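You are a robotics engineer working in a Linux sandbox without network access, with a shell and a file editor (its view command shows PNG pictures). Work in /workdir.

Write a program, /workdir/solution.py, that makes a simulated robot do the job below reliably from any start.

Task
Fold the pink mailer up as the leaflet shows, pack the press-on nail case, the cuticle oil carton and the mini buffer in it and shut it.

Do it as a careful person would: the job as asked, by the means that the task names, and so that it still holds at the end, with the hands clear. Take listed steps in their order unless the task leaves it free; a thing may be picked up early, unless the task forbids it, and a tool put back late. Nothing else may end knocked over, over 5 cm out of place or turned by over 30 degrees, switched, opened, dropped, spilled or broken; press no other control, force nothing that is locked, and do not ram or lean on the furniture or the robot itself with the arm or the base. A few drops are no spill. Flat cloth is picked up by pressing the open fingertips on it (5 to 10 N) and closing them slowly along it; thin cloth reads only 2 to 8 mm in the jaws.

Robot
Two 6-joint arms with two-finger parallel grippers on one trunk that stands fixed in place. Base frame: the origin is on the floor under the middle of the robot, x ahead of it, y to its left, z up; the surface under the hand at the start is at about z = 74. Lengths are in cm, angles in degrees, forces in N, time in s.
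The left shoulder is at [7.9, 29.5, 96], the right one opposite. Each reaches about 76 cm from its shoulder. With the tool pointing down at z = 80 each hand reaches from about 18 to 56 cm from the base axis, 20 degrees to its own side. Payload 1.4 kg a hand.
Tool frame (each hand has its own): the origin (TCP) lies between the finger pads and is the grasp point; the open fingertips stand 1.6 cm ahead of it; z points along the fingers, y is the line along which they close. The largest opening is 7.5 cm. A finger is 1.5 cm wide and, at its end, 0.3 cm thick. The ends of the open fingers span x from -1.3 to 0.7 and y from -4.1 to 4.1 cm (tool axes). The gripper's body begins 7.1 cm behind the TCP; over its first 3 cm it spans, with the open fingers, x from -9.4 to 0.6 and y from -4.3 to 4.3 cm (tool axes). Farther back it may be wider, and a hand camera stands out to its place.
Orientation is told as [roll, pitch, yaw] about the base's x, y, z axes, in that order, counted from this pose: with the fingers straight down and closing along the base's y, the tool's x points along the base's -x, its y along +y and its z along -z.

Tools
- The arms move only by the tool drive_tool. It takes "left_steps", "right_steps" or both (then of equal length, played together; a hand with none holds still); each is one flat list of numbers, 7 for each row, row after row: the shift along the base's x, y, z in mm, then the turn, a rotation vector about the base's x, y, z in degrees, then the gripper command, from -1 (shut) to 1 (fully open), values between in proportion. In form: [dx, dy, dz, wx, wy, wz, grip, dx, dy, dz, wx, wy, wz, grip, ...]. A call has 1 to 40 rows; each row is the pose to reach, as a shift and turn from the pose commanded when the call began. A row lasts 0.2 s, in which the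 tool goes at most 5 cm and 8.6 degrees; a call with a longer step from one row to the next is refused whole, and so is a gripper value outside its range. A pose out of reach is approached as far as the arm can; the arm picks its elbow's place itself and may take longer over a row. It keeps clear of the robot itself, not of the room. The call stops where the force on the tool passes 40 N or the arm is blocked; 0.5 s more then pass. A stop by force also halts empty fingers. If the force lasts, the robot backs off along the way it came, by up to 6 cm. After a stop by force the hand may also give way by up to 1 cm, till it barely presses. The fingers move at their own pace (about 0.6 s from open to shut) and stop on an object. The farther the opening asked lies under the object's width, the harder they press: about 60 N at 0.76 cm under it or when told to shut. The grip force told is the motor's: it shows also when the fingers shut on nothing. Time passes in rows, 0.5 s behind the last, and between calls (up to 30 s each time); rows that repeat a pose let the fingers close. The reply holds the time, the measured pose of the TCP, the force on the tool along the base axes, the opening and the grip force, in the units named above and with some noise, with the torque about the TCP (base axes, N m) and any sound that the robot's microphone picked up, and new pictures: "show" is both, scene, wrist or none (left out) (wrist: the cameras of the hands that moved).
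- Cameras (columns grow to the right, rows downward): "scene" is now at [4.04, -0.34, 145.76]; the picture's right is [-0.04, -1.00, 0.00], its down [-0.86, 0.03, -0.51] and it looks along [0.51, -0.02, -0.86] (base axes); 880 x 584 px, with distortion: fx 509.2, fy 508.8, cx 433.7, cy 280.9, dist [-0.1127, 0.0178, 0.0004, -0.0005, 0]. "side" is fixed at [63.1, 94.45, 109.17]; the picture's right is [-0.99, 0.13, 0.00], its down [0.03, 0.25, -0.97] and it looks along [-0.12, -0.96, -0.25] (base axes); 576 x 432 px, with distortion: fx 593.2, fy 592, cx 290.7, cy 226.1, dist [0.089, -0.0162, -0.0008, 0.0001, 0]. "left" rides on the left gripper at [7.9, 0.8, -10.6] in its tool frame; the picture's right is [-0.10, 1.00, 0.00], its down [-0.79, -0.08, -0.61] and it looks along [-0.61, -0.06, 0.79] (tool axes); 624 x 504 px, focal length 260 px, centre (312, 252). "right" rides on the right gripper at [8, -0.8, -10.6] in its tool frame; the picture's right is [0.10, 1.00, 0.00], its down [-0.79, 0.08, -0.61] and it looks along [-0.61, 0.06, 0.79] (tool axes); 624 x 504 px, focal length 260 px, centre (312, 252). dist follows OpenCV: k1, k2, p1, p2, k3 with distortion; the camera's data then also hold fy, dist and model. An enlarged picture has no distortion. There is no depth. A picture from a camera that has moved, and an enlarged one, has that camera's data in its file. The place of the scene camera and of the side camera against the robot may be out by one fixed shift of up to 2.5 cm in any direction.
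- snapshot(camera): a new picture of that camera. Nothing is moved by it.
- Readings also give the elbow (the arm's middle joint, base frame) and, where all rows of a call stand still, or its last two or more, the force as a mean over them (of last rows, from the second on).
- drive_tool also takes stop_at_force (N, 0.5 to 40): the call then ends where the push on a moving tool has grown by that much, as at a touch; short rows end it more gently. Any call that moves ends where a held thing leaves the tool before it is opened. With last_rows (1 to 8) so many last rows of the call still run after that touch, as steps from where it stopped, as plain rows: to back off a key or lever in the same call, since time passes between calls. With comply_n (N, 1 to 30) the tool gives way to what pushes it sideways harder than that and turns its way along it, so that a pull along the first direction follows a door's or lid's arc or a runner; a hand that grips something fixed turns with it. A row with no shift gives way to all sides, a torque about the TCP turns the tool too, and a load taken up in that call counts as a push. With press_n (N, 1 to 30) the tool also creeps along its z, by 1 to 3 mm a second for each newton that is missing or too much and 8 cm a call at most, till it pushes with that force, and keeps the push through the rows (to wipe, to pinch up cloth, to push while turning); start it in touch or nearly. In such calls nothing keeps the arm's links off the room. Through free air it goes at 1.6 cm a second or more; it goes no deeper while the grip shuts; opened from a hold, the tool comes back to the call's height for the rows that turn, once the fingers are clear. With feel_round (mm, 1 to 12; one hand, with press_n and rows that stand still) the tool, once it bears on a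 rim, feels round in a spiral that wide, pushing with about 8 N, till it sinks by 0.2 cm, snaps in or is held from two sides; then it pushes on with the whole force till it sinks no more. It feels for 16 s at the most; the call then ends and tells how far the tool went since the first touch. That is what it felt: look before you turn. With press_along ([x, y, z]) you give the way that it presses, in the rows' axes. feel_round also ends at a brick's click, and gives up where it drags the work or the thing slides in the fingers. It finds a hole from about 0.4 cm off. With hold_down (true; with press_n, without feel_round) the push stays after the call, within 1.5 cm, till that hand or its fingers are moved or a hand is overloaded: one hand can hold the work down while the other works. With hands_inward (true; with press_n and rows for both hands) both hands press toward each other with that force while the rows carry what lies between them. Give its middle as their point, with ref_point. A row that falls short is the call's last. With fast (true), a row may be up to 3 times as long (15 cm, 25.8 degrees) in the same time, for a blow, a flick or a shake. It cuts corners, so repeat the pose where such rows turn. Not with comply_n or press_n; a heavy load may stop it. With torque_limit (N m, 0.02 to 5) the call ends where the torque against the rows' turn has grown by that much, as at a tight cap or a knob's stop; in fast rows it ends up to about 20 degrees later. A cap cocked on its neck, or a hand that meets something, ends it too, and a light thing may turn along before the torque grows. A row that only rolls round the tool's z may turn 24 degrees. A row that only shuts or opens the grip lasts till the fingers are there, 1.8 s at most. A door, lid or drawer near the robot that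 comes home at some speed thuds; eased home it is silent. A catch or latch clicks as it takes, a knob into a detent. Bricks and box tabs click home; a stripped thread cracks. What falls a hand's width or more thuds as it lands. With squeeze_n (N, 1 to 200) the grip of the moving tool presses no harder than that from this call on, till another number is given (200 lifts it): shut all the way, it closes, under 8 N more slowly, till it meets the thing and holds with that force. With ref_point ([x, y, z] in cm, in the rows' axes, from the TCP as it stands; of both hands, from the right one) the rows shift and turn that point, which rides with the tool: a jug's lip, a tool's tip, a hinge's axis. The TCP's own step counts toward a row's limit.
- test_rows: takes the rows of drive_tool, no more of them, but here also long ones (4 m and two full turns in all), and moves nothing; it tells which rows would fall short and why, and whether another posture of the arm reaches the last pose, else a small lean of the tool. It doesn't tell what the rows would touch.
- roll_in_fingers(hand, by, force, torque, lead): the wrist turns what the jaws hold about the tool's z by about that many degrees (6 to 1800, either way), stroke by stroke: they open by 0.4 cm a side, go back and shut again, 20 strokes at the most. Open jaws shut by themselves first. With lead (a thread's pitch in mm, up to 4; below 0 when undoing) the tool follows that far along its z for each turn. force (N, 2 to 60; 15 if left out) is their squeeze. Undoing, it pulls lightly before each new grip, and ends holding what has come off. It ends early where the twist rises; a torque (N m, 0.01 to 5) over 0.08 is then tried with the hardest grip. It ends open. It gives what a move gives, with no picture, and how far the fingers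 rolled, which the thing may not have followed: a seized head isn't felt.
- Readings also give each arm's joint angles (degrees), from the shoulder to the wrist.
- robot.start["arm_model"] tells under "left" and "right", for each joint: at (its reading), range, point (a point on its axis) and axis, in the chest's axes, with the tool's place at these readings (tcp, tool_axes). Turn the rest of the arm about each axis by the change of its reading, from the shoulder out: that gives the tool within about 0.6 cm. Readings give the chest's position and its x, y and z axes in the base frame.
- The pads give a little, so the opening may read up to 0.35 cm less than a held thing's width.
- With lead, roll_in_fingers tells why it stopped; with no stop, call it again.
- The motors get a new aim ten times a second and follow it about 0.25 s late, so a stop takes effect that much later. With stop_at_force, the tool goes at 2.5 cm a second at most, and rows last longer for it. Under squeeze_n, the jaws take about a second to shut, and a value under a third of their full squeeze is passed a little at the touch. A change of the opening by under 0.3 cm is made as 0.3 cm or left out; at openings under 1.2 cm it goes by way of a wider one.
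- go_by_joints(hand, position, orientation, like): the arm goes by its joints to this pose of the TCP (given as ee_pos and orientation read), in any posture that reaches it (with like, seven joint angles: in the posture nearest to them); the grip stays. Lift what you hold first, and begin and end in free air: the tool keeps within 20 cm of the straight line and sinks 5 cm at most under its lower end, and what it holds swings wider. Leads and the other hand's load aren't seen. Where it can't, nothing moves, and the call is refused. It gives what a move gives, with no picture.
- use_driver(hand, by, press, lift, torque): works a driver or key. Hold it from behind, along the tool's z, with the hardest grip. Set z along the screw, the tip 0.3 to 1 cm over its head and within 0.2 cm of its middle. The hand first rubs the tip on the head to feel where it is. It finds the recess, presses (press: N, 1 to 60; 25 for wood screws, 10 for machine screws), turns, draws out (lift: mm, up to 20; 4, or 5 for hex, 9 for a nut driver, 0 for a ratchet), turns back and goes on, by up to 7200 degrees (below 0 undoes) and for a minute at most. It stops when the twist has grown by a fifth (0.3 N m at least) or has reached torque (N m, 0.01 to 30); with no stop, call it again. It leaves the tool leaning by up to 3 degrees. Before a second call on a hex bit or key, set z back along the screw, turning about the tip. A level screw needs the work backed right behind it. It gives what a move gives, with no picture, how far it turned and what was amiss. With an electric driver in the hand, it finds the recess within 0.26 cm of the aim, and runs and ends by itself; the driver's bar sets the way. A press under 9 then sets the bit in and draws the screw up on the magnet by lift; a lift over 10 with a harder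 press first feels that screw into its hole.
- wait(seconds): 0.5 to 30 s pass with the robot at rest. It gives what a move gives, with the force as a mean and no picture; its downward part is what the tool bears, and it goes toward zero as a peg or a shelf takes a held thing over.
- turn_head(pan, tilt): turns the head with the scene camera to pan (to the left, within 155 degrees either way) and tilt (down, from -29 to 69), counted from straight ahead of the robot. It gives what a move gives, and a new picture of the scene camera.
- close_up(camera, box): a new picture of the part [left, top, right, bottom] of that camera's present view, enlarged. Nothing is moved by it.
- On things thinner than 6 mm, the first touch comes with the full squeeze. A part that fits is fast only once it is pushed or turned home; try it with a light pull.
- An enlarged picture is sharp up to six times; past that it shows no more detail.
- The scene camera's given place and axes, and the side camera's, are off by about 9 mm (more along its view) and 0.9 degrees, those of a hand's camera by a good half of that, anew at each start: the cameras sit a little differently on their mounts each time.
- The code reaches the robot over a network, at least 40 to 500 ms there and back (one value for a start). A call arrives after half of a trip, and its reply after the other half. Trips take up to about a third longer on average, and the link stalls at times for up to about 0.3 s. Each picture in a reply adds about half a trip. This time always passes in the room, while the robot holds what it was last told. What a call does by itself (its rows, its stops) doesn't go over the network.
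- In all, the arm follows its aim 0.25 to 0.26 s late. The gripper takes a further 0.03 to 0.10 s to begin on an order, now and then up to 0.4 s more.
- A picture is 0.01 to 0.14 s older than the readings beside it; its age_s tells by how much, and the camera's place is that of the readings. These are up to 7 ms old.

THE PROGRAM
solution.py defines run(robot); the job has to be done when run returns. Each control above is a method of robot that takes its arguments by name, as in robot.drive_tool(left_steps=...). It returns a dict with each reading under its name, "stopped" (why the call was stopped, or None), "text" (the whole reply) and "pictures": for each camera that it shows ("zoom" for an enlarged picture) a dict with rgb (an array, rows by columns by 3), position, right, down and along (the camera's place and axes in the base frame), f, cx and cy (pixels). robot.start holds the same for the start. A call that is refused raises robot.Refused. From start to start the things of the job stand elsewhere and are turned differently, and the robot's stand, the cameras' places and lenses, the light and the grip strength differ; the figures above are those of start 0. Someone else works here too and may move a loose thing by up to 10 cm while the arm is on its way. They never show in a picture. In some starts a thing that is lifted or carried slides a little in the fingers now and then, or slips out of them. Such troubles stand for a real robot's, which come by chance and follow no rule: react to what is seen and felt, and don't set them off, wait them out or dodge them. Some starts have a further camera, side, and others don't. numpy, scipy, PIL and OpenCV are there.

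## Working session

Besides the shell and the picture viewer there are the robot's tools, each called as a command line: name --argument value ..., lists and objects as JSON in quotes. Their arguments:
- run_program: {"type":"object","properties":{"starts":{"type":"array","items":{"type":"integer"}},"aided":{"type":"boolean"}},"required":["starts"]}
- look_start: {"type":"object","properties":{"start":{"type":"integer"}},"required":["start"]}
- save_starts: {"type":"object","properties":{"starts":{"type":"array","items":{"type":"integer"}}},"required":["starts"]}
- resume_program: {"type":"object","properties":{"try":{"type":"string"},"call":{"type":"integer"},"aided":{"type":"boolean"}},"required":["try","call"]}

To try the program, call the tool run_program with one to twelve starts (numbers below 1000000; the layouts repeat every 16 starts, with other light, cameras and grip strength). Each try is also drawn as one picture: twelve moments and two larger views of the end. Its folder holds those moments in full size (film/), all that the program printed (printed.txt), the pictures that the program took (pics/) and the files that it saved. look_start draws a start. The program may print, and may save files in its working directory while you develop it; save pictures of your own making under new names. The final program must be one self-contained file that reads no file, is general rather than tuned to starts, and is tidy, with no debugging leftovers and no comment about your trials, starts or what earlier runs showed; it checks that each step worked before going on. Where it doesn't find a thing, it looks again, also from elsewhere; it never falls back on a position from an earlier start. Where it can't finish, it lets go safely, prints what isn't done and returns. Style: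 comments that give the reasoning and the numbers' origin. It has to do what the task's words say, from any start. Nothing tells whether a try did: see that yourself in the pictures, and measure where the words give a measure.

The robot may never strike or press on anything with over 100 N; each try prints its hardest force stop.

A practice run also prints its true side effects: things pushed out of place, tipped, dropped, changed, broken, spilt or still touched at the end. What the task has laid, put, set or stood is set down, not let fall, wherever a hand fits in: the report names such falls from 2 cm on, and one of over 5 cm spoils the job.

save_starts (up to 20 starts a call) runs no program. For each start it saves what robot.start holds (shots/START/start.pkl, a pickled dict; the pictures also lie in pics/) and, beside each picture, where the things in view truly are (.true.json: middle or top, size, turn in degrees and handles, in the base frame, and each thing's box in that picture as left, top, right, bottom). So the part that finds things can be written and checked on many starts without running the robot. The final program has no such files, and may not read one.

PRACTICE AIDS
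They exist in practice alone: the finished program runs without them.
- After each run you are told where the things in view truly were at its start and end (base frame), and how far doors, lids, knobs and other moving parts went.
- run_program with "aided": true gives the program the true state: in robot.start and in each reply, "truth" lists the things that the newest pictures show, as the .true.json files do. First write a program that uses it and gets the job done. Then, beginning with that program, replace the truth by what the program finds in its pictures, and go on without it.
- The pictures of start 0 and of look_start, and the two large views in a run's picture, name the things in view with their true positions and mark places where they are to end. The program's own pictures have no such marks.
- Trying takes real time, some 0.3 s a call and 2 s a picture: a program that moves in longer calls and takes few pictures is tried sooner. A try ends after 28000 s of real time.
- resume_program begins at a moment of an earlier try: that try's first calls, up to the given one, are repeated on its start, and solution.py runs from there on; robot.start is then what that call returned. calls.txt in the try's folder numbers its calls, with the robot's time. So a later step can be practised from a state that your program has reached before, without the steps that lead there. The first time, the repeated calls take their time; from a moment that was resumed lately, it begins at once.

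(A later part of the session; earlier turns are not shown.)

run_program --starts '[16,17,18,20,22,24,25,26,27,28,30,31]' --aided true

```text
start 16: the program ran to its end; ended at 1962 s after 942 calls; force stops 1, the hardest at 67 N; side effects: none; picture: runs/125_start16/film.png
truly, at the start (base frame, cm): pink mailer middle [41.5, -4.1, 74.1], turned -126.0 degrees; press-on nail case middle [64.2, 26.6, 75.2], turned 96.0 degrees; pink mailer inside top [41.8, -4.4, 74.3], turned -126.0 degrees; cuticle oil carton middle [71.4, 27.3, 75.2], turned 96.0 degrees; mini buffer middle [77.0, 27.9, 75.2], turned 96.0 degrees; pink mailer right front ear middle [27.2, -8.8, 74.1], turned to -0.0 degrees (shut 90.0, open 0.0); pink mailer right outer wall middle [33.9, -14.7, 74.1], turned to -0.0 degrees (shut 90.0, open 0.0); pink mailer right wall top middle [31.9, -17.5, 74.1], turned to 0.0 degrees (shut 90.0, open 0.0); pink mailer front wall middle [34.1, 1.1, 74.1], turned to 0.0 degrees (shut 90.0, open 0.0); pink mailer right inner wall middle [29.9, -20.3, 74.1], turned to 0.0 degrees (shut 90.0, open 0.0); pink mailer left front ear middle [41.3, 10.9, 74.1], turned to -0.0 degrees (shut 90.0, open 0.0); pink mailer right back ear middle [41.7, -19.2, 74.1], turned to 0.0 degrees (shut 90.0, open 0.0); pink mailer back wall middle [48.8, -9.4, 74.1], turned to -0.0 degrees (shut 90.0, open 0.0); pink mailer left wall top middle [51.1, 9.3, 74.1], turned to 0.0 degrees (shut 90.0, open 0.0); pink mailer left outer wall middle [49.1, 6.4, 74.1], turned to -0.0 degrees (shut 90.0, open 0.0); pink mailer left inner wall middle [53.1, 12.1, 74.1], turned to 0.0 degrees (shut 90.0, open 0.0)
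truly, at the end (base frame, cm): pink mailer middle [36.0, -40.5, 74.1], turned 142.0 degrees; press-on nail case middle [34.6, -38.6, 75.1], turned 142.0 degrees; pink mailer inside top [35.8, -40.8, 74.3], turned 142.0 degrees; cuticle oil carton middle [36.0, -35.0, 75.1], turned 143.0 degrees; mini buffer middle [29.0, -36.9, 75.1], turned 52.0 degrees; pink mailer tuck flap middle [34.1, -42.9, 91.7], turned to 94.5 degrees (shut 90.0, open 0.0); pink mailer lid middle [32.4, -45.1, 86.2], turned to -0.3 degrees (shut 90.0, open 0.0); pink mailer left lid wing middle [40.8, -48.8, 86.3], turned to 86.4 degrees (shut 90.0, open 0.0); pink mailer right lid wing middle [26.4, -37.5, 86.3], turned to 71.6 degrees (shut 90.0, open 0.0); pink mailer left wall top middle [43.5, -46.4, 80.5], turned to 81.8 degrees (shut 90.0, open 0.0); pink mailer right wall top middle [28.6, -34.6, 80.4], turned to 94.8 degrees (shut 90.0, open 0.0); pink mailer back wall middle [32.4, -45.1, 77.3], turned to 90.3 degrees (shut 90.0, open 0.0); pink mailer left inner wall middle [43.2, -46.2, 77.4], turned to 97.5 degrees (shut 90.0, open 0.0); pink mailer left outer wall middle [43.8, -46.6, 77.3], turned to 89.6 degrees (shut 90.0, open 0.0); pink mailer left back ear middle [41.5, -49.0, 77.2], turned to 89.5 degrees (shut 90.0, open 0.0); pink mailer left front ear middle [45.6, -43.8, 77.2], turned to 89.5 degrees (shut 90.0, open 0.0)
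truly, parts that move: pink mailer right front ear turns from 90 (shut) to 0 (open) degrees: -0 at the start, -50.5 to 172 on the way, 89.5 at the end; pink mailer right outer wall turns from 90 (shut) to 0 (open) degrees: -0 at the start, -0 to 90.4 on the way, 89.6 at the end; pink mailer right wall top turns from 90 (shut) to 0 (open) degrees: 0 at the start, 0 to 99.5 on the way, 94.8 at the end; pink mailer front wall turns from 90 (shut) to 0 (open) degrees: 0 at the start, 0 to 152.7 on the way, 89.5 at the end; pink mailer right inner wall turns from 90 (shut) to 0 (open) degrees: 0 at the start, 0 to 106 on the way, 84.6 at the end; pink mailer left front ear turns from 90 (shut) to 0 (open) degrees: -0 at the start, -44.7 to 172 on the way, 89.5 at the end; pink mailer right back ear turns from 90 (shut) to 0 (open) degrees: 0 at the start, -4.2 to 172 on the way, 89.5 at the end; pink mailer back wall turns from 90 (shut) to 0 (open) degrees: -0 at the start, -0 to 136.9 on the way, 90.3 at the end
The mailer is folded, packed and shut.

start 17: the program ran to its end; ended at 1292 s after 534 calls; force stops 0; side effects: none; picture: runs/125_start17/film.png
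truly, at the start (base frame, cm): pink mailer middle [33.2, -19.2, 74.1], turned -158.0 degrees; press-on nail case middle [62.8, 12.4, 75.2], turned -75.0 degrees; pink mailer inside top [33.4, -19.6, 74.3], turned -158.0 degrees; cuticle oil carton middle [55.8, 10.6, 75.2], turned -75.0 degrees; mini buffer middle [50.4, 9.2, 75.2], turned -75.0 degrees; pink mailer front wall middle [29.9, -10.9, 74.1], turned to 0.0 degrees (shut 90.0, open 0.0); pink mailer right front ear middle [18.7, -15.4, 74.1], turned to -0.0 degrees (shut 90.0, open 0.0); pink mailer left front ear middle [41.2, -6.5, 74.1], turned to -0.0 degrees (shut 90.0, open 0.0); pink mailer right outer wall middle [21.1, -24.0, 74.1], turned to -0.0 degrees (shut 90.0, open 0.0); pink mailer left outer wall middle [45.3, -14.5, 74.1], turned to -0.0 degrees (shut 90.0, open 0.0); pink mailer back wall middle [36.6, -27.7, 74.1], turned to -0.0 degrees (shut 90.0, open 0.0); pink mailer right wall top middle [17.9, -25.3, 74.1], turned to 0.0 degrees (shut 90.0, open 0.0); pink mailer left wall top middle [48.6, -13.2, 74.1], turned to 0.0 degrees (shut 90.0, open 0.0); pink mailer right back ear middle [25.3, -32.0, 74.1], turned to 0.0 degrees (shut 90.0, open 0.0); pink mailer left back ear middle [47.8, -23.1, 74.1], turned to 0.0 degrees (shut 90.0, open 0.0); pink mailer right inner wall middle [14.7, -26.6, 74.1], turned to 0.0 degrees (shut 90.0, open 0.0)
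truly, at the end (base frame, cm): pink mailer middle [38.2, -15.1, 74.1], turned -84.0 degrees; press-on nail case middle [62.8, 12.4, 75.2], turned -75.0 degrees; pink mailer inside top [38.6, -15.0, 74.3], turned -84.0 degrees; cuticle oil carton middle [55.8, 10.6, 75.2], turned -75.0 degrees; mini buffer middle [50.4, 9.2, 75.2], turned -75.0 degrees; mailer leaflet middle [60.5, -50.1, 87.3], turned -128.0 degrees; pink mailer right inner wall middle [40.5, -34.8, 74.2], turned to 0.0 degrees (shut 90.0, open 0.0); pink mailer right front ear middle [35.9, -24.8, 77.3], turned to 91.4 degrees (shut 90.0, open 0.0); pink mailer right wall top middle [40.1, -31.4, 74.2], turned to 0.1 degrees (shut 90.0, open 0.0); pink mailer right lid wing middle [53.6, -22.1, 82.6], turned to 88.9 degrees (shut 90.0, open 0.0); pink mailer right back ear middle [46.8, -26.3, 76.9], turned to 4.8 degrees (shut 90.0, open 0.0); pink mailer right outer wall middle [39.7, -28.0, 74.2], turned to 0.1 degrees (shut 90.0, open 0.0)
truly, parts that move: pink mailer front wall turns from 90 (shut) to 0 (open) degrees: 0 at the start, 0 to 153.8 on the way, 86.9 at the end; pink mailer right front ear turns from 90 (shut) to 0 (open) degrees: -0 at the start, -54.1 to 172 on the way, 91.4 at the end; pink mailer left front ear turns from 90 (shut) to 0 (open) degrees: -0 at the start, -51.1 to 0.1 on the way, -24.1 at the end; pink mailer right outer wall turns from 90 (shut) to 0 (open) degrees: -0 at the start, -0.8 to 1.4 on the way, 0.1 at the end; pink mailer left outer wall turns from 90 (shut) to 0 (open) degrees: -0 at the start, -0 to 1.6 on the way, 0.7 at the end; pink mailer back wall turns from 90 (shut) to 0 (open) degrees: -0 at the start, -0 to 135.6 on the way, 60.2 at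 the end; pink mailer right wall top turns from 90 (shut) to 0 (open) degrees: 0 at the start, -0.1 to 0.1 on the way, 0.1 at the end; pink mailer left wall top turns from 90 (shut) to 0 (open) degrees: 0 at the start, 0 to 0 on the way, 0 at the end
Not done: turn the ears in, roll the side walls in, pack the press-on nail case, pack the cuticle oil carton, pack the mini buffer, put the tray back, set the wings square, bend the tuck flap, shut the lid.

start 18: the program ran to its end; ended at 1188 s after 558 calls; force stops 0; side effects: none; picture: runs/125_start18/film.png
truly, at the start (base frame, cm): pink mailer middle [44.9, -24.7, 74.1], turned -71.0 degrees; press-on nail case middle [50.2, 27.5, 75.2], turned -43.0 degrees; pink mailer inside top [45.3, -24.5, 74.3], turned -71.0 degrees; cuticle oil carton middle [45.2, 22.3, 75.2], turned -43.0 degrees; mini buffer middle [41.4, 18.2, 75.2], turned -43.0 degrees; pink mailer left front ear middle [32.5, -16.2, 74.1], turned to -0.0 degrees (shut 90.0, open 0.0); pink mailer left outer wall middle [40.6, -12.4, 74.1], turned to -0.0 degrees (shut 90.0, open 0.0); pink mailer left wall top middle [39.5, -9.1, 74.1], turned to 0.0 degrees (shut 90.0, open 0.0); pink mailer left inner wall middle [38.4, -5.9, 74.1], turned to 0.0 degrees (shut 90.0, open 0.0); pink mailer front wall middle [36.4, -27.7, 74.1], turned to 0.0 degrees (shut 90.0, open 0.0); pink mailer left back ear middle [49.3, -10.3, 74.1], turned to 0.0 degrees (shut 90.0, open 0.0); pink mailer back wall middle [53.5, -21.7, 74.1], turned to -0.0 degrees (shut 90.0, open 0.0); pink mailer right front ear middle [40.5, -39.1, 74.1], turned to -0.0 degrees (shut 90.0, open 0.0); cream order tray middle [46.1, 23.2, 74.6],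 turned -43.0 degrees; pink mailer left lid wing middle [58.3, -8.3, 74.1], turned to 0.0 degrees (shut 90.0, open 0.0); pink mailer right outer wall middle [49.2, -36.9, 74.1], turned to -0.0 degrees (shut 90.0, open 0.0)
truly, at the end (base frame, cm): pink mailer middle [37.9, -5.7, 74.1], turned -163.0 degrees; press-on nail case middle [41.4, -6.8, 75.1], turned -161.0 degrees; pink mailer inside top [38.0, -6.1, 74.3], turned -163.0 degrees; cuticle oil carton middle [38.2, -2.5, 75.1], turned -163.0 degrees; mini buffer middle [33.1, -9.0, 75.1], turned -77.0 degrees; cream order tray middle [46.2, 23.1, 74.6], turned -43.0 degrees
truly, parts that move: pink mailer left front ear turns from 90 (shut) to 0 (open) degrees: -0 at the start, -49 to 166.9 on the way, 89.5 at the end; pink mailer left outer wall turns from 90 (shut) to 0 (open) degrees: -0 at the start, -0 to 90.5 on the way, 89.6 at the end; pink mailer left wall top turns from 90 (shut) to 0 (open) degrees: 0 at the start, 0 to 99.3 on the way, 82.2 at the end; pink mailer left inner wall turns from 90 (shut) to 0 (open) degrees: 0 at the start, 0 to 108.1 on the way, 97.1 at the end; pink mailer front wall turns from 90 (shut) to 0 (open) degrees: 0 at the start, 0 to 153.2 on the way, 89.2 at the end; pink mailer left back ear turns from 90 (shut) to 0 (open) degrees: 0 at the start, -5.7 to 172 on the way, 89.5 at the end; pink mailer back wall turns from 90 (shut) to 0 (open) degrees: -0 at the start, -0 to 137.8 on the way, 91.2 at the end; pink mailer right front ear turns from 90 (shut) to 0 (open) degrees: -0 at the start, -51.8 to 172 on the way, 89.5 at the end
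The mailer is folded, packed and shut.

start 20: the program ran to its end; ended at 1079 s after 462 calls; force stops 0; side effects: none; picture: runs/125_start20/film.png
truly, at the start (base frame, cm): pink mailer middle [38.7, -20.9, 74.1], turned -82.0 degrees; press-on nail case middle [40.8, 8.5, 75.2], turned 139.0 degrees; pink mailer inside top [39.1, -20.9, 74.3], turned -82.0 degrees; cuticle oil carton middle [45.6, 14.0, 75.2], turned 139.0 degrees; mini buffer middle [49.2, 18.2, 75.2], turned 139.0 degrees; pink mailer left front ear middle [28.2, -10.1, 74.1], turned to -0.0 degrees (shut 90.0, open 0.0); pink mailer left inner wall middle [36.0, -1.2, 74.1], turned to 0.0 degrees (shut 90.0, open 0.0); cream order tray middle [44.8, 13.1, 74.6], turned 139.0 degrees; pink mailer front wall middle [29.7, -22.2, 74.1], turned to 0.0 degrees (shut 90.0, open 0.0); pink mailer left outer wall middle [36.9, -8.1, 74.1], turned to -0.0 degrees (shut 90.0, open 0.0); pink mailer left wall top middle [36.4, -4.6, 74.1], turned to 0.0 degrees (shut 90.0, open 0.0); pink mailer left back ear middle [45.8, -7.7, 74.1], turned to 0.0 degrees (shut 90.0, open 0.0); pink mailer back wall middle [47.6, -19.7, 74.1], turned to -0.0 degrees (shut 90.0, open 0.0); pink mailer right front ear middle [31.5, -34.2, 74.1], turned to -0.0 degrees (shut 90.0, open 0.0); pink mailer right outer wall middle [40.4, -33.8, 74.1], turned to -0.0 degrees (shut 90.0, open 0.0); pink mailer left lid wing middle [55.0, -7.6, 74.1], turned to 0.0 degrees (shut 90.0, open 0.0)
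truly, at the end (base frame, cm): pink mailer middle [38.0, -21.4, 74.2], turned -148.0 degrees; press-on nail case middle [40.8, 8.6, 75.2], turned 139.0 degrees; pink mailer inside top [38.2, -21.7, 74.3], turned -148.0 degrees; cuticle oil carton middle [45.5, 14.0, 75.2], turned 139.0 degrees; mini buffer middle [49.2, 18.2, 75.2], turned 139.0 degrees; pink mailer right lid wing middle [37.3, -36.8, 83.9], turned to 86.8 degrees (shut 90.0, open 0.0); pink mailer tuck flap middle [49.5, -39.5, 83.7], turned to 0.4 degrees (shut 90.0, open 0.0); pink mailer lid middle [45.1, -32.5, 81.6], turned to -60.6 degrees (shut 90.0, open 0.0); pink mailer left lid wing middle [52.2, -27.4, 83.9], turned to 89.4 degrees (shut 90.0, open 0.0); pink mailer right back ear middle [32.0, -34.2, 76.8], turned to -20.8 degrees (shut 90.0, open 0.0); pink mailer back wall middle [41.6, -27.1, 77.2], turned to 74.5 degrees (shut 90.0, open 0.0); pink mailer right outer wall middle [27.0, -28.3, 74.2], turned to 0.0 degrees (shut 90.0, open 0.0); pink mailer right wall top middle [24.1, -30.2, 74.2], turned to -0.0 degrees (shut 90.0, open 0.0); pink mailer right inner wall middle [21.2, -32.1, 74.2], turned to -0.0 degrees (shut 90.0, open 0.0); pink mailer left back ear middle [52.2, -21.3, 76.8], turned to -19.2 degrees (shut 90.0, open 0.0)
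truly, parts that move: pink mailer left front ear turns from 90 (shut) to 0 (open) degrees: -0 at the start, -0 to 0.1 on the way, 0 at the end; pink mailer left inner wall turns from 90 (shut) to 0 (open) degrees: 0 at the start, 0 to 0 on the way, 0 at the end; pink mailer front wall turns from 90 (shut) to 0 (open) degrees: 0 at the start, 0 to 88.1 on the way, 43.2 at the end; pink mailer left outer wall turns from 90 (shut) to 0 (open) degrees: -0 at the start, -0 to 1.9 on the way, 0 at the end; pink mailer left wall top turns from 90 (shut) to 0 (open) degrees: 0 at the start, 0 to 0 on the way, -0 at the end; pink mailer left back ear turns from 90 (shut) to 0 (open) degrees: 0 at the start, -21.2 to 0.2 on the way, -19.2 at the end; pink mailer back wall turns from 90 (shut) to 0 (open) degrees: -0 at the start, -0 to 150 on the way, 74.5 at the end; pink mailer right front ear turns from 90 (shut) to 0 (open) degrees: -0 at the start, -0 to 0.1 on the way, 0 at the end
Not done: raise the front wall, turn the ears in, roll the side walls in, pack the press-on nail case, pack the cuticle oil carton, pack the mini buffer, put the tray back, set the wings square, bend the tuck flap, shut the lid.

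start 22: the program ran to its end; ended at 1107 s after 536 calls; force stops 1, the hardest at 40 N; side effects: none; picture: runs/125_start22/film.png
truly, at the start (base frame, cm): pink mailer middle [34.1, -26.3, 74.1], turned -118.0 degrees; press-on nail case middle [66.4, -1.8, 75.2], turned 155.0 degrees; pink mailer inside top [34.5, -26.5, 74.3], turned -118.0 degrees; cuticle oil carton middle [69.5, 4.7, 75.2], turned 155.0 degrees; mini buffer middle [71.9, 9.8, 75.2], turned 155.0 degrees; pink mailer front wall middle [26.2, -22.0, 74.1], turned to 0.0 degrees (shut 90.0, open 0.0); pink mailer left outer wall middle [40.3, -14.8, 74.1], turned to -0.0 degrees (shut 90.0, open 0.0); pink mailer left front ear middle [32.0, -11.4, 74.1], turned to -0.0 degrees (shut 90.0, open 0.0); pink mailer back wall middle [42.1, -30.5, 74.1], turned to -0.0 degrees (shut 90.0, open 0.0); pink mailer left wall top middle [41.9, -11.7, 74.1], turned to 0.0 degrees (shut 90.0, open 0.0); pink mailer left back ear middle [47.7, -19.8, 74.1], turned to 0.0 degrees (shut 90.0, open 0.0); pink mailer left inner wall middle [43.5, -8.7, 74.1], turned to 0.0 degrees (shut 90.0, open 0.0); pink mailer right front ear middle [20.6, -32.8, 74.1], turned to -0.0 degrees (shut 90.0, open 0.0); pink mailer right outer wall middle [28.0, -37.7, 74.1], turned to -0.0 degrees (shut 90.0, open 0.0); pink mailer right back ear middle [36.3, -41.2, 74.1], turned to 0.0 degrees (shut 90.0, open 0.0); pink mailer right wall top middle [26.4, -40.8, 74.1], turned to 0.0 degrees (shut 90.0, open 0.0)
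truly, at the end (base frame, cm): pink mailer middle [43.3, -20.8, 77.7], turned -91.0 degrees; press-on nail case middle [66.5, -1.8, 75.2], turned 155.0 degrees; pink mailer inside top [43.7, -20.8, 77.6], turned -91.0 degrees; cuticle oil carton middle [69.5, 4.7, 75.2], turned 155.0 degrees; mini buffer middle [71.9, 9.8, 75.2], turned 155.0 degrees; pink mailer right inner wall middle [47.5, -32.6, 83.3], turned to 57.0 degrees (shut 90.0, open 0.0); pink mailer right wall top middle [46.1, -35.1, 81.6], turned to 41.5 degrees (shut 90.0, open 0.0); pink mailer right front ear middle [42.5, -30.1, 82.0], turned to 94.2 degrees (shut 90.0, open 0.0); pink mailer right outer wall middle [44.6, -32.9, 79.5], turned to 45.8 degrees (shut 90.0, open 0.0); pink mailer front wall middle [40.6, -20.8, 83.8], turned to 91.0 degrees (shut 90.0, open 0.0); pink mailer right back ear middle [47.7, -30.4, 78.1], turned to 89.1 degrees (shut 90.0, open 0.0); pink mailer right lid wing middle [58.0, -29.9, 79.6], turned to 84.5 degrees (shut 90.0, open 0.0); mailer leaflet middle [63.6, -56.8, 87.3], turned -138.0 degrees; pink mailer back wall middle [49.9, -20.9, 76.6], turned to 89.5 degrees (shut 90.0, open 0.0); pink mailer left front ear middle [42.7, -11.3, 82.0], turned to 89.5 degrees (shut 90.0, open 0.0); pink mailer left wall top middle [47.3, -11.3, 82.7], turned to 83.2 degrees (shut 90.0, open 0.0)
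truly, parts that move: pink mailer front wall turns from 90 (shut) to 0 (open) degrees: 0 at the start, 0 to 152 on the way, 91 at the end; pink mailer left outer wall turns from 90 (shut) to 0 (open) degrees: -0 at the start, -0 to 91.7 on the way, 89.6 at the end; pink mailer left front ear turns from 90 (shut) to 0 (open) degrees: -0 at the start, -43 to 172 on the way, 89.5 at the end; pink mailer back wall turns from 90 (shut) to 0 (open) degrees: -0 at the start, -0 to 146.4 on the way, 89.5 at the end; pink mailer left wall top turns from 90 (shut) to 0 (open) degrees: 0 at the start, 0 to 98.1 on the way, 83.2 at the end; pink mailer left back ear turns from 90 (shut) to 0 (open) degrees: 0 at the start, -10.1 to 172 on the way, 89.5 at the end; pink mailer left inner wall turns from 90 (shut) to 0 (open) degrees: 0 at the start, 0 to 109.7 on the way, 96.1 at the end; pink mailer right front ear turns from 90 (shut) to 0 (open) degrees: -0 at the start, -47.8 to 172 on the way, 94.2 at the end
Not done: roll the side walls in, pack the press-on nail case, pack the cuticle oil carton, pack the mini buffer, put the tray back, set the wings square, bend the tuck flap, shut the lid.

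start 24: the program ran to its end; ended at 1404 s after 666 calls; force stops 2, the hardest at 45 N; side effects: none; picture: runs/125_start24/film.png
truly, at the start (base frame, cm): pink mailer middle [29.9, -25.0, 74.1], turned -107.0 degrees; press-on nail case middle [55.8, 0.0, 75.2], turned 148.0 degrees; pink mailer inside top [30.3, -25.1, 74.3], turned -107.0 degrees; cuticle oil carton middle [59.6, 6.1, 75.2], turned 148.0 degrees; mini buffer middle [62.6, 10.8, 75.2], turned 148.0 degrees; pink mailer back wall middle [38.6, -27.7, 74.1], turned to -0.0 degrees (shut 90.0, open 0.0); pink mailer front wall middle [21.3, -22.4, 74.1], turned to 0.0 degrees (shut 90.0, open 0.0); pink mailer left outer wall middle [33.7, -12.6, 74.1], turned to -0.0 degrees (shut 90.0, open 0.0); pink mailer left back ear middle [42.0, -16.0, 74.1], turned to 0.0 degrees (shut 90.0, open 0.0); pink mailer right outer wall middle [26.2, -37.5, 74.1], turned to -0.0 degrees (shut 90.0, open 0.0); pink mailer left front ear middle [24.9, -10.8, 74.1], turned to -0.0 degrees (shut 90.0, open 0.0); pink mailer left wall top middle [34.7, -9.2, 74.1], turned to 0.0 degrees (shut 90.0, open 0.0); pink mailer right back ear middle [34.9, -39.2, 74.1], turned to 0.0 degrees (shut 90.0, open 0.0); pink mailer lid middle [47.1, -30.2, 74.1], turned to -0.0 degrees (shut 90.0, open 0.0); pink mailer right front ear middle [17.9, -34.0, 74.1], turned to -0.0 degrees (shut 90.0, open 0.0); pink mailer right wall top middle [25.1, -40.8, 74.1], turned to 0.0 degrees (shut 90.0, open 0.0)
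truly, at the end (base frame, cm): pink mailer middle [42.1, -16.7, 74.1], turned -83.0 degrees; press-on nail case middle [55.8, 0.0, 75.2], turned 148.0 degrees; pink mailer inside top [42.5, -16.6, 74.3], turned -83.0 degrees; cuticle oil carton middle [59.6, 6.1, 75.2], turned 148.0 degrees; mini buffer middle [62.6, 10.8, 75.2], turned 148.0 degrees; mailer leaflet middle [50.1, -57.5, 87.3], turned -140.0 degrees; pink mailer right front ear middle [39.4, -26.8, 77.6], turned to 84.5 degrees (shut 90.0, open 0.0); pink mailer right inner wall middle [44.4, -36.5, 74.2], turned to -0.0 degrees (shut 90.0, open 0.0); pink mailer right back ear middle [47.9, -25.9, 78.0], turned to 83.0 degrees (shut 90.0, open 0.0); pink mailer right wall top middle [44.0, -33.1, 74.2], turned to 0.0 degrees (shut 90.0, open 0.0); pink mailer right lid wing middle [57.3, -23.8, 82.3], turned to 87.7 degrees (shut 90.0, open 0.0); pink mailer right outer wall middle [43.6, -29.6, 74.2], turned to 0.0 degrees (shut 90.0, open 0.0); pink mailer front wall middle [35.7, -17.4, 77.2], turned to 80.2 degrees (shut 90.0, open 0.0)
truly, parts that move: pink mailer back wall turns from 90 (shut) to 0 (open) degrees: -0 at the start, -0 to 146.9 on the way, 66.4 at the end; pink mailer front wall turns from 90 (shut) to 0 (open) degrees: 0 at the start, 0 to 140.9 on the way, 80.2 at the end; pink mailer left outer wall turns from 90 (shut) to 0 (open) degrees: -0 at the start, -1.6 to 92.8 on the way, 53.4 at the end; pink mailer left back ear turns from 90 (shut) to 0 (open) degrees: 0 at the start, -27.5 to 172 on the way, 92.2 at the end; pink mailer right outer wall turns from 90 (shut) to 0 (open) degrees: -0 at the start, -0 to 6.5 on the way, 0 at the end; pink mailer left front ear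 turns from 90 (shut) to 0 (open) degrees: -0 at the start, -12.3 to 172 on the way, 85.8 at the end; pink mailer left wall top turns from 90 (shut) to 0 (open) degrees: 0 at the start, 0 to 67.3 on the way, 36.4 at the end; pink mailer right back ear turns from 90 (shut) to 0 (open) degrees: 0 at the start, -27.5 to 162 on the way, 83 at the end
Not done: roll the side walls in, pack the press-on nail case, pack the cuticle oil carton, pack the mini buffer, put the tray back, set the wings square, bend the tuck flap, shut the lid.

start 25: the program ran to its end; ended at 1635 s after 782 calls; force stops 0; side effects: none; picture: runs/125_start25/film.png
truly, at the start (base frame, cm): pink mailer middle [48.3, -21.2, 74.1], turned -88.0 degrees; press-on nail case middle [44.1, 24.9, 75.2], turned 4.0 degrees; pink mailer inside top [48.7, -21.2, 74.3], turned -88.0 degrees; cuticle oil carton middle [44.6, 17.7, 75.2], turned 4.0 degrees; mini buffer middle [45.0, 12.1, 75.2], turned 4.0 degrees; pink mailer left front ear middle [39.0, -9.4, 74.1], turned to -0.0 degrees (shut 90.0, open 0.0); pink mailer front wall middle [39.2, -21.5, 74.1], turned to 0.0 degrees (shut 90.0, open 0.0); pink mailer left outer wall middle [47.9, -8.2, 74.1], turned to -0.0 degrees (shut 90.0, open 0.0); pink mailer left wall top middle [47.7, -4.8, 74.1], turned to 0.0 degrees (shut 90.0, open 0.0); pink mailer left inner wall middle [47.6, -1.3, 74.1], turned to 0.0 degrees (shut 90.0, open 0.0); pink mailer right front ear middle [39.7, -33.6, 74.1], turned to -0.0 degrees (shut 90.0, open 0.0); pink mailer left back ear middle [56.8, -8.9, 74.1], turned to 0.0 degrees (shut 90.0, open 0.0); pink mailer back wall middle [57.3, -21.0, 74.1], turned to -0.0 degrees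 (shut 90.0, open 0.0); pink mailer right outer wall middle [48.6, -34.2, 74.1], turned to -0.0 degrees (shut 90.0, open 0.0); pink mailer right wall top middle [48.8, -37.7, 74.1], turned to 0.0 degrees (shut 90.0, open 0.0); pink mailer right back ear middle [57.5, -33.1, 74.1], turned to 0.0 degrees (shut 90.0, open 0.0)
truly, at the end (base frame, cm): pink mailer middle [50.5, -10.2, 74.1], turned -115.0 degrees; press-on nail case middle [55.0, -7.5, 75.1], turned -114.0 degrees; pink mailer inside top [50.9, -10.4, 74.3], turned -115.0 degrees; cuticle oil carton middle [50.5, -8.5, 75.1], turned -115.0 degrees; mini buffer middle [49.5, -16.9, 75.1], turned -25.0 degrees; pink mailer right lid wing middle [46.8, -18.1, 82.5], turned to 89.1 degrees (shut 90.0, open 0.0); pink mailer right wall top middle [46.6, -18.8, 80.5], turned to 89.7 degrees (shut 90.0, open 0.0); pink mailer right outer wall middle [46.4, -19.1, 77.3], turned to 89.6 degrees (shut 90.0, open 0.0); pink mailer right back ear middle [49.5, -20.2, 77.1], turned to 89.5 degrees (shut 90.0, open 0.0); pink mailer right inner wall middle [46.7, -18.5, 77.4], turned to 89.7 degrees (shut 90.0, open 0.0); pink mailer right front ear middle [43.6, -17.5, 77.2], turned to 89.5 degrees (shut 90.0, open 0.0)
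truly, parts that move: pink mailer left front ear turns from 90 (shut) to 0 (open) degrees: -0 at the start, -47.8 to 172 on the way, 89.5 at the end; pink mailer front wall turns from 90 (shut) to 0 (open) degrees: 0 at the start, 0 to 153.5 on the way, 89.4 at the end; pink mailer left outer wall turns from 90 (shut) to 0 (open) degrees: -0 at the start, -0.1 to 90.6 on the way, 89.6 at the end; pink mailer left wall top turns from 90 (shut) to 0 (open) degrees: 0 at the start, 0 to 97.9 on the way, 81.5 at the end; pink mailer left inner wall turns from 90 (shut) to 0 (open) degrees: 0 at the start, 0 to 110 on the way, 97.7 at the end; pink mailer right front ear turns from 90 (shut) to 0 (open) degrees: -0 at the start, -53.4 to 172 on the way, 89.5 at the end; pink mailer left back ear turns from 90 (shut) to 0 (open) degrees: 0 at the start, -1.2 to 172 on the way, 89.5 at the end; pink mailer back wall turns from 90 (shut) to 0 (open) degrees: -0 at the start, -0 to 140.4 on the way, 90.6 at the end
Not done: shut the lid.

start 26: the program ran to its end; ended at 1363 s after 552 calls; force stops 1, the hardest at 40 N; side effects: none; picture: runs/125_start26/film.png
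truly, at the start (base frame, cm): pink mailer middle [25.9, -19.2, 74.1], turned -151.0 degrees; press-on nail case middle [57.7, 4.3, 75.2], turned -153.0 degrees; pink mailer inside top [26.1, -19.5, 74.3], turned -151.0 degrees; cuticle oil carton middle [54.5, 10.7, 75.2], turned -153.0 degrees; mini buffer middle [52.0, 15.7, 75.2], turned -153.0 degrees; pink mailer left outer wall middle [37.2, -12.8, 74.1], turned to -0.0 degrees (shut 90.0, open 0.0); pink mailer left back ear middle [40.8, -21.0, 74.1], turned to 0.0 degrees (shut 90.0, open 0.0); pink mailer left wall top middle [40.3, -11.1, 74.1], turned to 0.0 degrees (shut 90.0, open 0.0); pink mailer back wall middle [30.3, -27.1, 74.1], turned to -0.0 degrees (shut 90.0, open 0.0); pink mailer left inner wall middle [43.2, -9.4, 74.1], turned to 0.0 degrees (shut 90.0, open 0.0); pink mailer left front ear middle [32.1, -5.5, 74.1], turned to -0.0 degrees (shut 90.0, open 0.0); pink mailer front wall middle [21.5, -11.3, 74.1], turned to 0.0 degrees (shut 90.0, open 0.0); pink mailer left lid wing middle [44.3, -29.5, 74.1], turned to 0.0 degrees (shut 90.0, open 0.0); pink mailer lid middle [34.7, -34.8, 74.1], turned to -0.0 degrees (shut 90.0, open 0.0); pink mailer right back ear middle [19.7, -32.9, 74.1], turned to 0.0 degrees (shut 90.0, open 0.0); pink mailer right outer wall middle [14.5, -25.5, 74.1], turned to -0.0 degrees (shut 90.0, open 0.0)
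truly, at the end (base frame, cm): pink mailer middle [42.2, -7.0, 76.5], turned -89.0 degrees; press-on nail case middle [58.4, 5.7, 75.2], turned -163.0 degrees; pink mailer inside top [42.6, -7.0, 76.5], turned -89.0 degrees; cuticle oil carton middle [56.3, 12.5, 75.2], turned -163.0 degrees; mini buffer middle [54.6, 17.9, 75.2], turned -163.0 degrees; mailer leaflet middle [49.9, -54.9, 87.3], turned -139.0 degrees; pink mailer right inner wall middle [42.5, -26.9, 76.5], turned to -0.0 degrees (shut 90.0, open 0.0); pink mailer right wall top middle [42.5, -23.5, 76.5], turned to 0.0 degrees (shut 90.0, open 0.0); pink mailer right front ear middle [40.3, -16.4, 80.9], turned to 93.3 degrees (shut 90.0, open 0.0); pink mailer right outer wall middle [42.4, -20.0, 76.5], turned to 0.5 degrees (shut 90.0, open 0.0)
truly, parts that move: pink mailer left outer wall turns from 90 (shut) to 0 (open) degrees: -0 at the start, -0.2 to 1.2 on the way, -0.2 at the end; pink mailer left back ear turns from 90 (shut) to 0 (open) degrees: 0 at the start, -7.1 to 0.2 on the way, -0.8 at the end; pink mailer left wall top turns from 90 (shut) to 0 (open) degrees: 0 at the start, 0 to 0 on the way, -0 at the end; pink mailer back wall turns from 90 (shut) to 0 (open) degrees: -0 at the start, -0 to 138.3 on the way, 63 at the end; pink mailer left inner wall turns from 90 (shut) to 0 (open) degrees: 0 at the start, 0 to 0 on the way, 0 at the end; pink mailer left front ear turns from 90 (shut) to 0 (open) degrees: -0 at the start, -39.5 to 0.1 on the way, -17.9 at the end; pink mailer front wall turns from 90 (shut) to 0 (open) degrees: 0 at the start, 0 to 150.3 on the way, 84.6 at the end; pink mailer left lid wing turns from 90 (shut) to 0 (open) degrees: 0 at the start,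 0 to 172 on the way, 84.4 at the end
Not done: turn the ears in, roll the side walls in, pack the press-on nail case, pack the cuticle oil carton, pack the mini buffer, put the tray back, set the wings square, bend the tuck flap, shut the lid.

start 27: the program ran to its end; ended at 1471 s after 710 calls; force stops 0; side effects: none; picture: runs/125_start27/film.png
truly, at the start (base frame, cm): pink mailer middle [28.8, -9.6, 74.1], turned -161.0 degrees; press-on nail case middle [64.1, 13.7, 75.2], turned -20.0 degrees; pink mailer inside top [28.9, -10.0, 74.3], turned -161.0 degrees; cuticle oil carton middle [61.6, 6.9, 75.2], turned -20.0 degrees; mini buffer middle [59.6, 1.7, 75.2], turned -20.0 degrees; pink mailer left front ear middle [37.4, 2.7, 74.1], turned to -0.0 degrees (shut 90.0, open 0.0); pink mailer front wall middle [25.9, -1.1, 74.1], turned to 0.0 degrees (shut 90.0, open 0.0); pink mailer left outer wall middle [41.1, -5.5, 74.1], turned to -0.0 degrees (shut 90.0, open 0.0); pink mailer left wall top middle [44.4, -4.4, 74.1], turned to 0.0 degrees (shut 90.0, open 0.0); pink mailer right outer wall middle [16.5, -13.8, 74.1], turned to -0.0 degrees (shut 90.0, open 0.0); pink mailer right front ear middle [14.5, -5.0, 74.1], turned to -0.0 degrees (shut 90.0, open 0.0); pink mailer back wall middle [31.7, -18.2, 74.1], turned to -0.0 degrees (shut 90.0, open 0.0); pink mailer left inner wall middle [47.7, -3.3, 74.1], turned to 0.0 degrees (shut 90.0, open 0.0); pink mailer right wall top middle [13.2, -14.9, 74.1], turned to 0.0 degrees (shut 90.0, open 0.0); pink mailer right back ear middle [20.1, -21.9, 74.1], turned to 0.0 degrees (shut 90.0, open 0.0); pink mailer right inner wall middle [9.9, -16.0, 74.1], turned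 to 0.0 degrees (shut 90.0, open 0.0)
truly, at the end (base frame, cm): pink mailer middle [40.7, 7.2, 74.1], turned -167.0 degrees; press-on nail case middle [43.9, 5.5, 75.1], turned -167.0 degrees; pink mailer inside top [40.8, 6.8, 74.3], turned -167.0 degrees; cuticle oil carton middle [41.7, 10.5, 75.1], turned -168.0 degrees; mini buffer middle [35.2, 5.2, 75.1], turned -78.0 degrees; mailer leaflet middle [49.0, -50.2, 87.3], turned -150.0 degrees; pink mailer tuck flap middle [39.6, 11.9, 88.4], turned to 55.1 degrees (shut 90.0, open 0.0)
truly, parts that move: pink mailer left front ear turns from 90 (shut) to 0 (open) degrees: -0 at the start, -34.9 to 172 on the way, 89.5 at the end; pink mailer front wall turns from 90 (shut) to 0 (open) degrees: 0 at the start, 0 to 149.3 on the way, 90.9 at the end; pink mailer left outer wall turns from 90 (shut) to 0 (open) degrees: -0 at the start, -3.2 to 91 on the way, 89.6 at the end; pink mailer left wall top turns from 90 (shut) to 0 (open) degrees: 0 at the start, -1.6 to 98.3 on the way, 81.4 at the end; pink mailer right outer wall turns from 90 (shut) to 0 (open) degrees: -0 at the start, -0 to 90.4 on the way, 89.6 at the end; pink mailer right front ear turns from 90 (shut) to 0 (open) degrees: -0 at the start, -36.9 to 172 on the way, 89.5 at the end; pink mailer back wall turns from 90 (shut) to 0 (open) degrees: -0 at the start, -0 to 140.5 on the way, 91.2 at the end; pink mailer left inner wall turns from 90 (shut) to 0 (open) degrees: 0 at the start, -1.4 to 111.1 on the way, 97.9 at the end
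The mailer is folded, packed and shut.

start 28: the program ran to its end; ended at 1552 s after 779 calls; force stops 0; side effects: none; picture: runs/125_start28/film.png
truly, at the start (base frame, cm): pink mailer middle [37.9, -7.5, 74.1], turned -111.0 degrees; press-on nail case middle [72.3, 16.5, 75.2], turned -54.0 degrees; pink mailer inside top [38.2, -7.6, 74.3], turned -111.0 degrees; cuticle oil carton middle [66.5, 12.3, 75.2], turned -54.0 degrees; mini buffer middle [61.9, 9.1, 75.2], turned -54.0 degrees; pink mailer left front ear middle [33.9, 7.1, 74.1], turned to -0.0 degrees (shut 90.0, open 0.0); pink mailer front wall middle [29.5, -4.2, 74.1], turned to 0.0 degrees (shut 90.0, open 0.0); pink mailer right front ear middle [25.2, -15.5, 74.1], turned to -0.0 degrees (shut 90.0, open 0.0); pink mailer right outer wall middle [33.2, -19.6, 74.1], turned to -0.0 degrees (shut 90.0, open 0.0); pink mailer left inner wall middle [45.1, 11.1, 74.1], turned to 0.0 degrees (shut 90.0, open 0.0); pink mailer left wall top middle [43.8, 7.9, 74.1], turned to 0.0 degrees (shut 90.0, open 0.0); pink mailer left outer wall middle [42.6, 4.6, 74.1], turned to -0.0 degrees (shut 90.0, open 0.0); pink mailer right wall top middle [31.9, -22.8, 74.1], turned to 0.0 degrees (shut 90.0, open 0.0); pink mailer right inner wall middle [30.7, -26.0, 74.1], turned to 0.0 degrees (shut 90.0, open 0.0); pink mailer back wall middle [46.3, -10.8, 74.1], turned to -0.0 degrees (shut 90.0, open 0.0); pink mailer right back ear middle [41.8, -22.0, 74.1], turned to 0.0 degrees (shut 90.0, open 0.0)
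truly, at the end (base frame, cm): pink mailer middle [36.8, -11.9, 74.1], turned 176.0 degrees; press-on nail case middle [41.3, -14.3, 75.1], turned 176.0 degrees; pink mailer inside top [36.8, -12.3, 74.3], turned 176.0 degrees; cuticle oil carton middle [39.8, -8.8, 75.1], turned 175.0 degrees; mini buffer middle [31.0, -12.7, 75.1], turned -91.0 degrees; mailer leaflet middle [60.0, -47.0, 87.3], turned -130.0 degrees; pink mailer lid middle [36.7, -14.0, 84.8], turned to 39.6 degrees (shut 90.0, open 0.0); pink mailer tuck flap middle [37.1, -7.7, 88.3], turned to 69.6 degrees (shut 90.0, open 0.0); pink mailer left lid wing middle [45.5, -12.8, 83.4], turned to 88.9 degrees (shut 90.0, open 0.0); pink mailer back wall middle [36.4, -17.7, 77.3], turned to 90.5 degrees (shut 90.0, open 0.0); pink mailer right lid wing middle [28.0, -11.6, 83.4], turned to 88.2 degrees (shut 90.0, open 0.0)
truly, parts that move: pink mailer left front ear turns from 90 (shut) to 0 (open) degrees: -0 at the start, -44.2 to 172 on the way, 89.5 at the end; pink mailer front wall turns from 90 (shut) to 0 (open) degrees: 0 at the start, 0 to 152.3 on the way, 90.3 at the end; pink mailer right front ear turns from 90 (shut) to 0 (open) degrees: -0 at the start, -49.1 to 172 on the way, 89.5 at the end; pink mailer right outer wall turns from 90 (shut) to 0 (open) degrees: -0 at the start, -0 to 90.4 on the way, 89.6 at the end; pink mailer left inner wall turns from 90 (shut) to 0 (open) degrees: 0 at the start, 0 to 109.9 on the way, 94 at the end; pink mailer left wall top turns from 90 (shut) to 0 (open) degrees: 0 at the start, 0 to 98 on the way, 85.3 at the end; pink mailer left outer wall turns from 90 (shut) to 0 (open) degrees: -0 at the start, -0 to 90.5 on the way, 89.6 at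 the end; pink mailer right wall top turns from 90 (shut) to 0 (open) degrees: 0 at the start, 0 to 99.6 on the way, 88.5 at the end
Not done: shut the lid.

start 30: the program ran to its end; ended at 1347 s after 605 calls; force stops 0; side effects: none; picture: runs/125_start30/film.png
truly, at the start (base frame, cm): pink mailer middle [32.5, -18.2, 74.1], turned -97.0 degrees; press-on nail case middle [40.0, 22.6, 75.2], turned -21.0 degrees; pink mailer inside top [32.9, -18.3, 74.3], turned -97.0 degrees; cuticle oil carton middle [37.4, 15.8, 75.2], turned -21.0 degrees; mini buffer middle [35.4, 10.6, 75.2], turned -21.0 degrees; cream order tray middle [37.8, 17.0, 74.6], turned -21.0 degrees; pink mailer left inner wall middle [34.9, 1.6, 74.1], turned to 0.0 degrees (shut 90.0, open 0.0); pink mailer front wall middle [23.6, -17.1, 74.1], turned to 0.0 degrees (shut 90.0, open 0.0); pink mailer left wall top middle [34.5, -1.9, 74.1], turned to 0.0 degrees (shut 90.0, open 0.0); pink mailer left outer wall middle [34.1, -5.3, 74.1], turned to -0.0 degrees (shut 90.0, open 0.0); pink mailer left front ear middle [25.1, -5.1, 74.1], turned to -0.0 degrees (shut 90.0, open 0.0); pink mailer back wall middle [41.5, -19.3, 74.1], turned to -0.0 degrees (shut 90.0, open 0.0); pink mailer left back ear middle [42.8, -7.2, 74.1], turned to 0.0 degrees (shut 90.0, open 0.0); pink mailer right front ear middle [22.2, -29.2, 74.1], turned to -0.0 degrees (shut 90.0, open 0.0); pink mailer right outer wall middle [31.0, -31.1, 74.1], turned to -0.0 degrees (shut 90.0, open 0.0); pink mailer right back ear middle [39.9, -31.3, 74.1], turned to 0.0 degrees (shut 90.0, open 0.0)
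truly, at the end (base frame, cm): pink mailer middle [36.8, -2.1, 74.1], turned -171.0 degrees; press-on nail case middle [40.0, -3.9, 75.1], turned -169.0 degrees; pink mailer inside top [36.8, -2.5, 74.3], turned -171.0 degrees; cuticle oil carton middle [38.1, 0.5, 75.1], turned 8.0 degrees; mini buffer middle [30.2, -3.3, 75.1], turned -81.0 degrees
truly, parts that move: pink mailer left inner wall turns from 90 (shut) to 0 (open) degrees: 0 at the start, -2 to 99.8 on the way, 98 at the end; pink mailer front wall turns from 90 (shut) to 0 (open) degrees: 0 at the start, 0 to 155 on the way, 89.2 at the end; pink mailer left wall top turns from 90 (shut) to 0 (open) degrees: 0 at the start, -2.1 to 98.3 on the way, 81.2 at the end; pink mailer left outer wall turns from 90 (shut) to 0 (open) degrees: -0 at the start, -3.3 to 90.5 on the way, 89.6 at the end; pink mailer left front ear turns from 90 (shut) to 0 (open) degrees: -0 at the start, -53.4 to 167.2 on the way, 89.5 at the end; pink mailer back wall turns from 90 (shut) to 0 (open) degrees: -0 at the start, -0 to 135.9 on the way, 91.2 at the end; pink mailer left back ear turns from 90 (shut) to 0 (open) degrees: 0 at the start, -2.5 to 172 on the way, 89.5 at the end; pink mailer right front ear turns from 90 (shut) to 0 (open) degrees: -0 at the start, -58.2 to 170.4 on the way, 89.5 at the end
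The mailer is folded, packed and shut.

start 31: the program ran to its end; ended at 1665 s after 762 calls; force stops 0; side effects: parcel tray was pushed out of place; picture: runs/125_start31/film.png
truly, at the start (base frame, cm): pink mailer middle [35.7, -16.5, 74.1], turned -160.0 degrees; press-on nail case middle [58.7, 7.8, 75.2], turned -130.0 degrees; pink mailer inside top [35.8, -16.9, 74.3], turned -160.0 degrees; cuticle oil carton middle [53.2, 12.4, 75.2], turned -130.0 degrees; mini buffer middle [48.9, 16.0, 75.2], turned -130.0 degrees; pink mailer back wall middle [38.8, -25.0, 74.1], turned to -0.0 degrees (shut 90.0, open 0.0); pink mailer front wall middle [32.6, -8.0, 74.1], turned to 0.0 degrees (shut 90.0, open 0.0); pink mailer right outer wall middle [23.5, -21.0, 74.1], turned to -0.0 degrees (shut 90.0, open 0.0); pink mailer left outer wall middle [47.9, -12.0, 74.1], turned to -0.0 degrees (shut 90.0, open 0.0); pink mailer right back ear middle [27.4, -29.0, 74.1], turned to 0.0 degrees (shut 90.0, open 0.0); pink mailer right front ear middle [21.2, -12.3, 74.1], turned to -0.0 degrees (shut 90.0, open 0.0); pink mailer left back ear middle [50.1, -20.7, 74.1], turned to 0.0 degrees (shut 90.0, open 0.0); pink mailer left front ear middle [44.0, -3.9, 74.1], turned to -0.0 degrees (shut 90.0, open 0.0); pink mailer right wall top middle [20.2, -22.2, 74.1], turned to 0.0 degrees (shut 90.0, open 0.0); pink mailer left wall top middle [51.2, -10.8, 74.1], turned to 0.0 degrees (shut 90.0, open 0.0); pink mailer lid middle [41.9, -33.3, 74.1], turned to -0.0 degrees (shut 90.0, open 0.0)
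truly, at the end (base frame, cm): pink mailer middle [37.6, 3.7, 74.1], turned 167.0 degrees; press-on nail case middle [40.0, 0.9, 75.1], turned -13.0 degrees; pink mailer inside top [37.5, 3.3, 74.3], turned 167.0 degrees; cuticle oil carton middle [39.8, 5.4, 75.1], turned -17.0 degrees; mini buffer middle [31.9, 4.5, 75.1], turned 77.0 degrees; mailer leaflet middle [49.5, -56.9, 87.3], turned -140.0 degrees; pink mailer tuck flap middle [38.7, 8.4, 88.5], turned to 53.6 degrees (shut 90.0, open 0.0)
truly, parts that move: pink mailer back wall turns from 90 (shut) to 0 (open) degrees: -0 at the start, -0 to 140.2 on the way, 91.2 at the end; pink mailer front wall turns from 90 (shut) to 0 (open) degrees: 0 at the start, 0 to 151.5 on the way, 90.9 at the end; pink mailer right outer wall turns from 90 (shut) to 0 (open) degrees: -0 at the start, -0 to 90.4 on the way, 89.6 at the end; pink mailer left outer wall turns from 90 (shut) to 0 (open) degrees: -0 at the start, -0.5 to 90.5 on the way, 89.6 at the end; pink mailer right back ear turns from 90 (shut) to 0 (open) degrees: 0 at the start, -10.2 to 172 on the way, 89.5 at the end; pink mailer right front ear turns from 90 (shut) to 0 (open) degrees: -0 at the start, -46 to 172 on the way, 89.5 at the end; pink mailer left back ear turns from 90 (shut) to 0 (open) degrees: 0 at the start, -10.2 to 164.5 on the way, 89.5 at the end; pink mailer left front ear turns from 90 (shut) to 0 (open) degrees: -0 at the start, -40.3 to 172 on the way, 89.5 at the end
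The mailer is folded, packed and shut.
```

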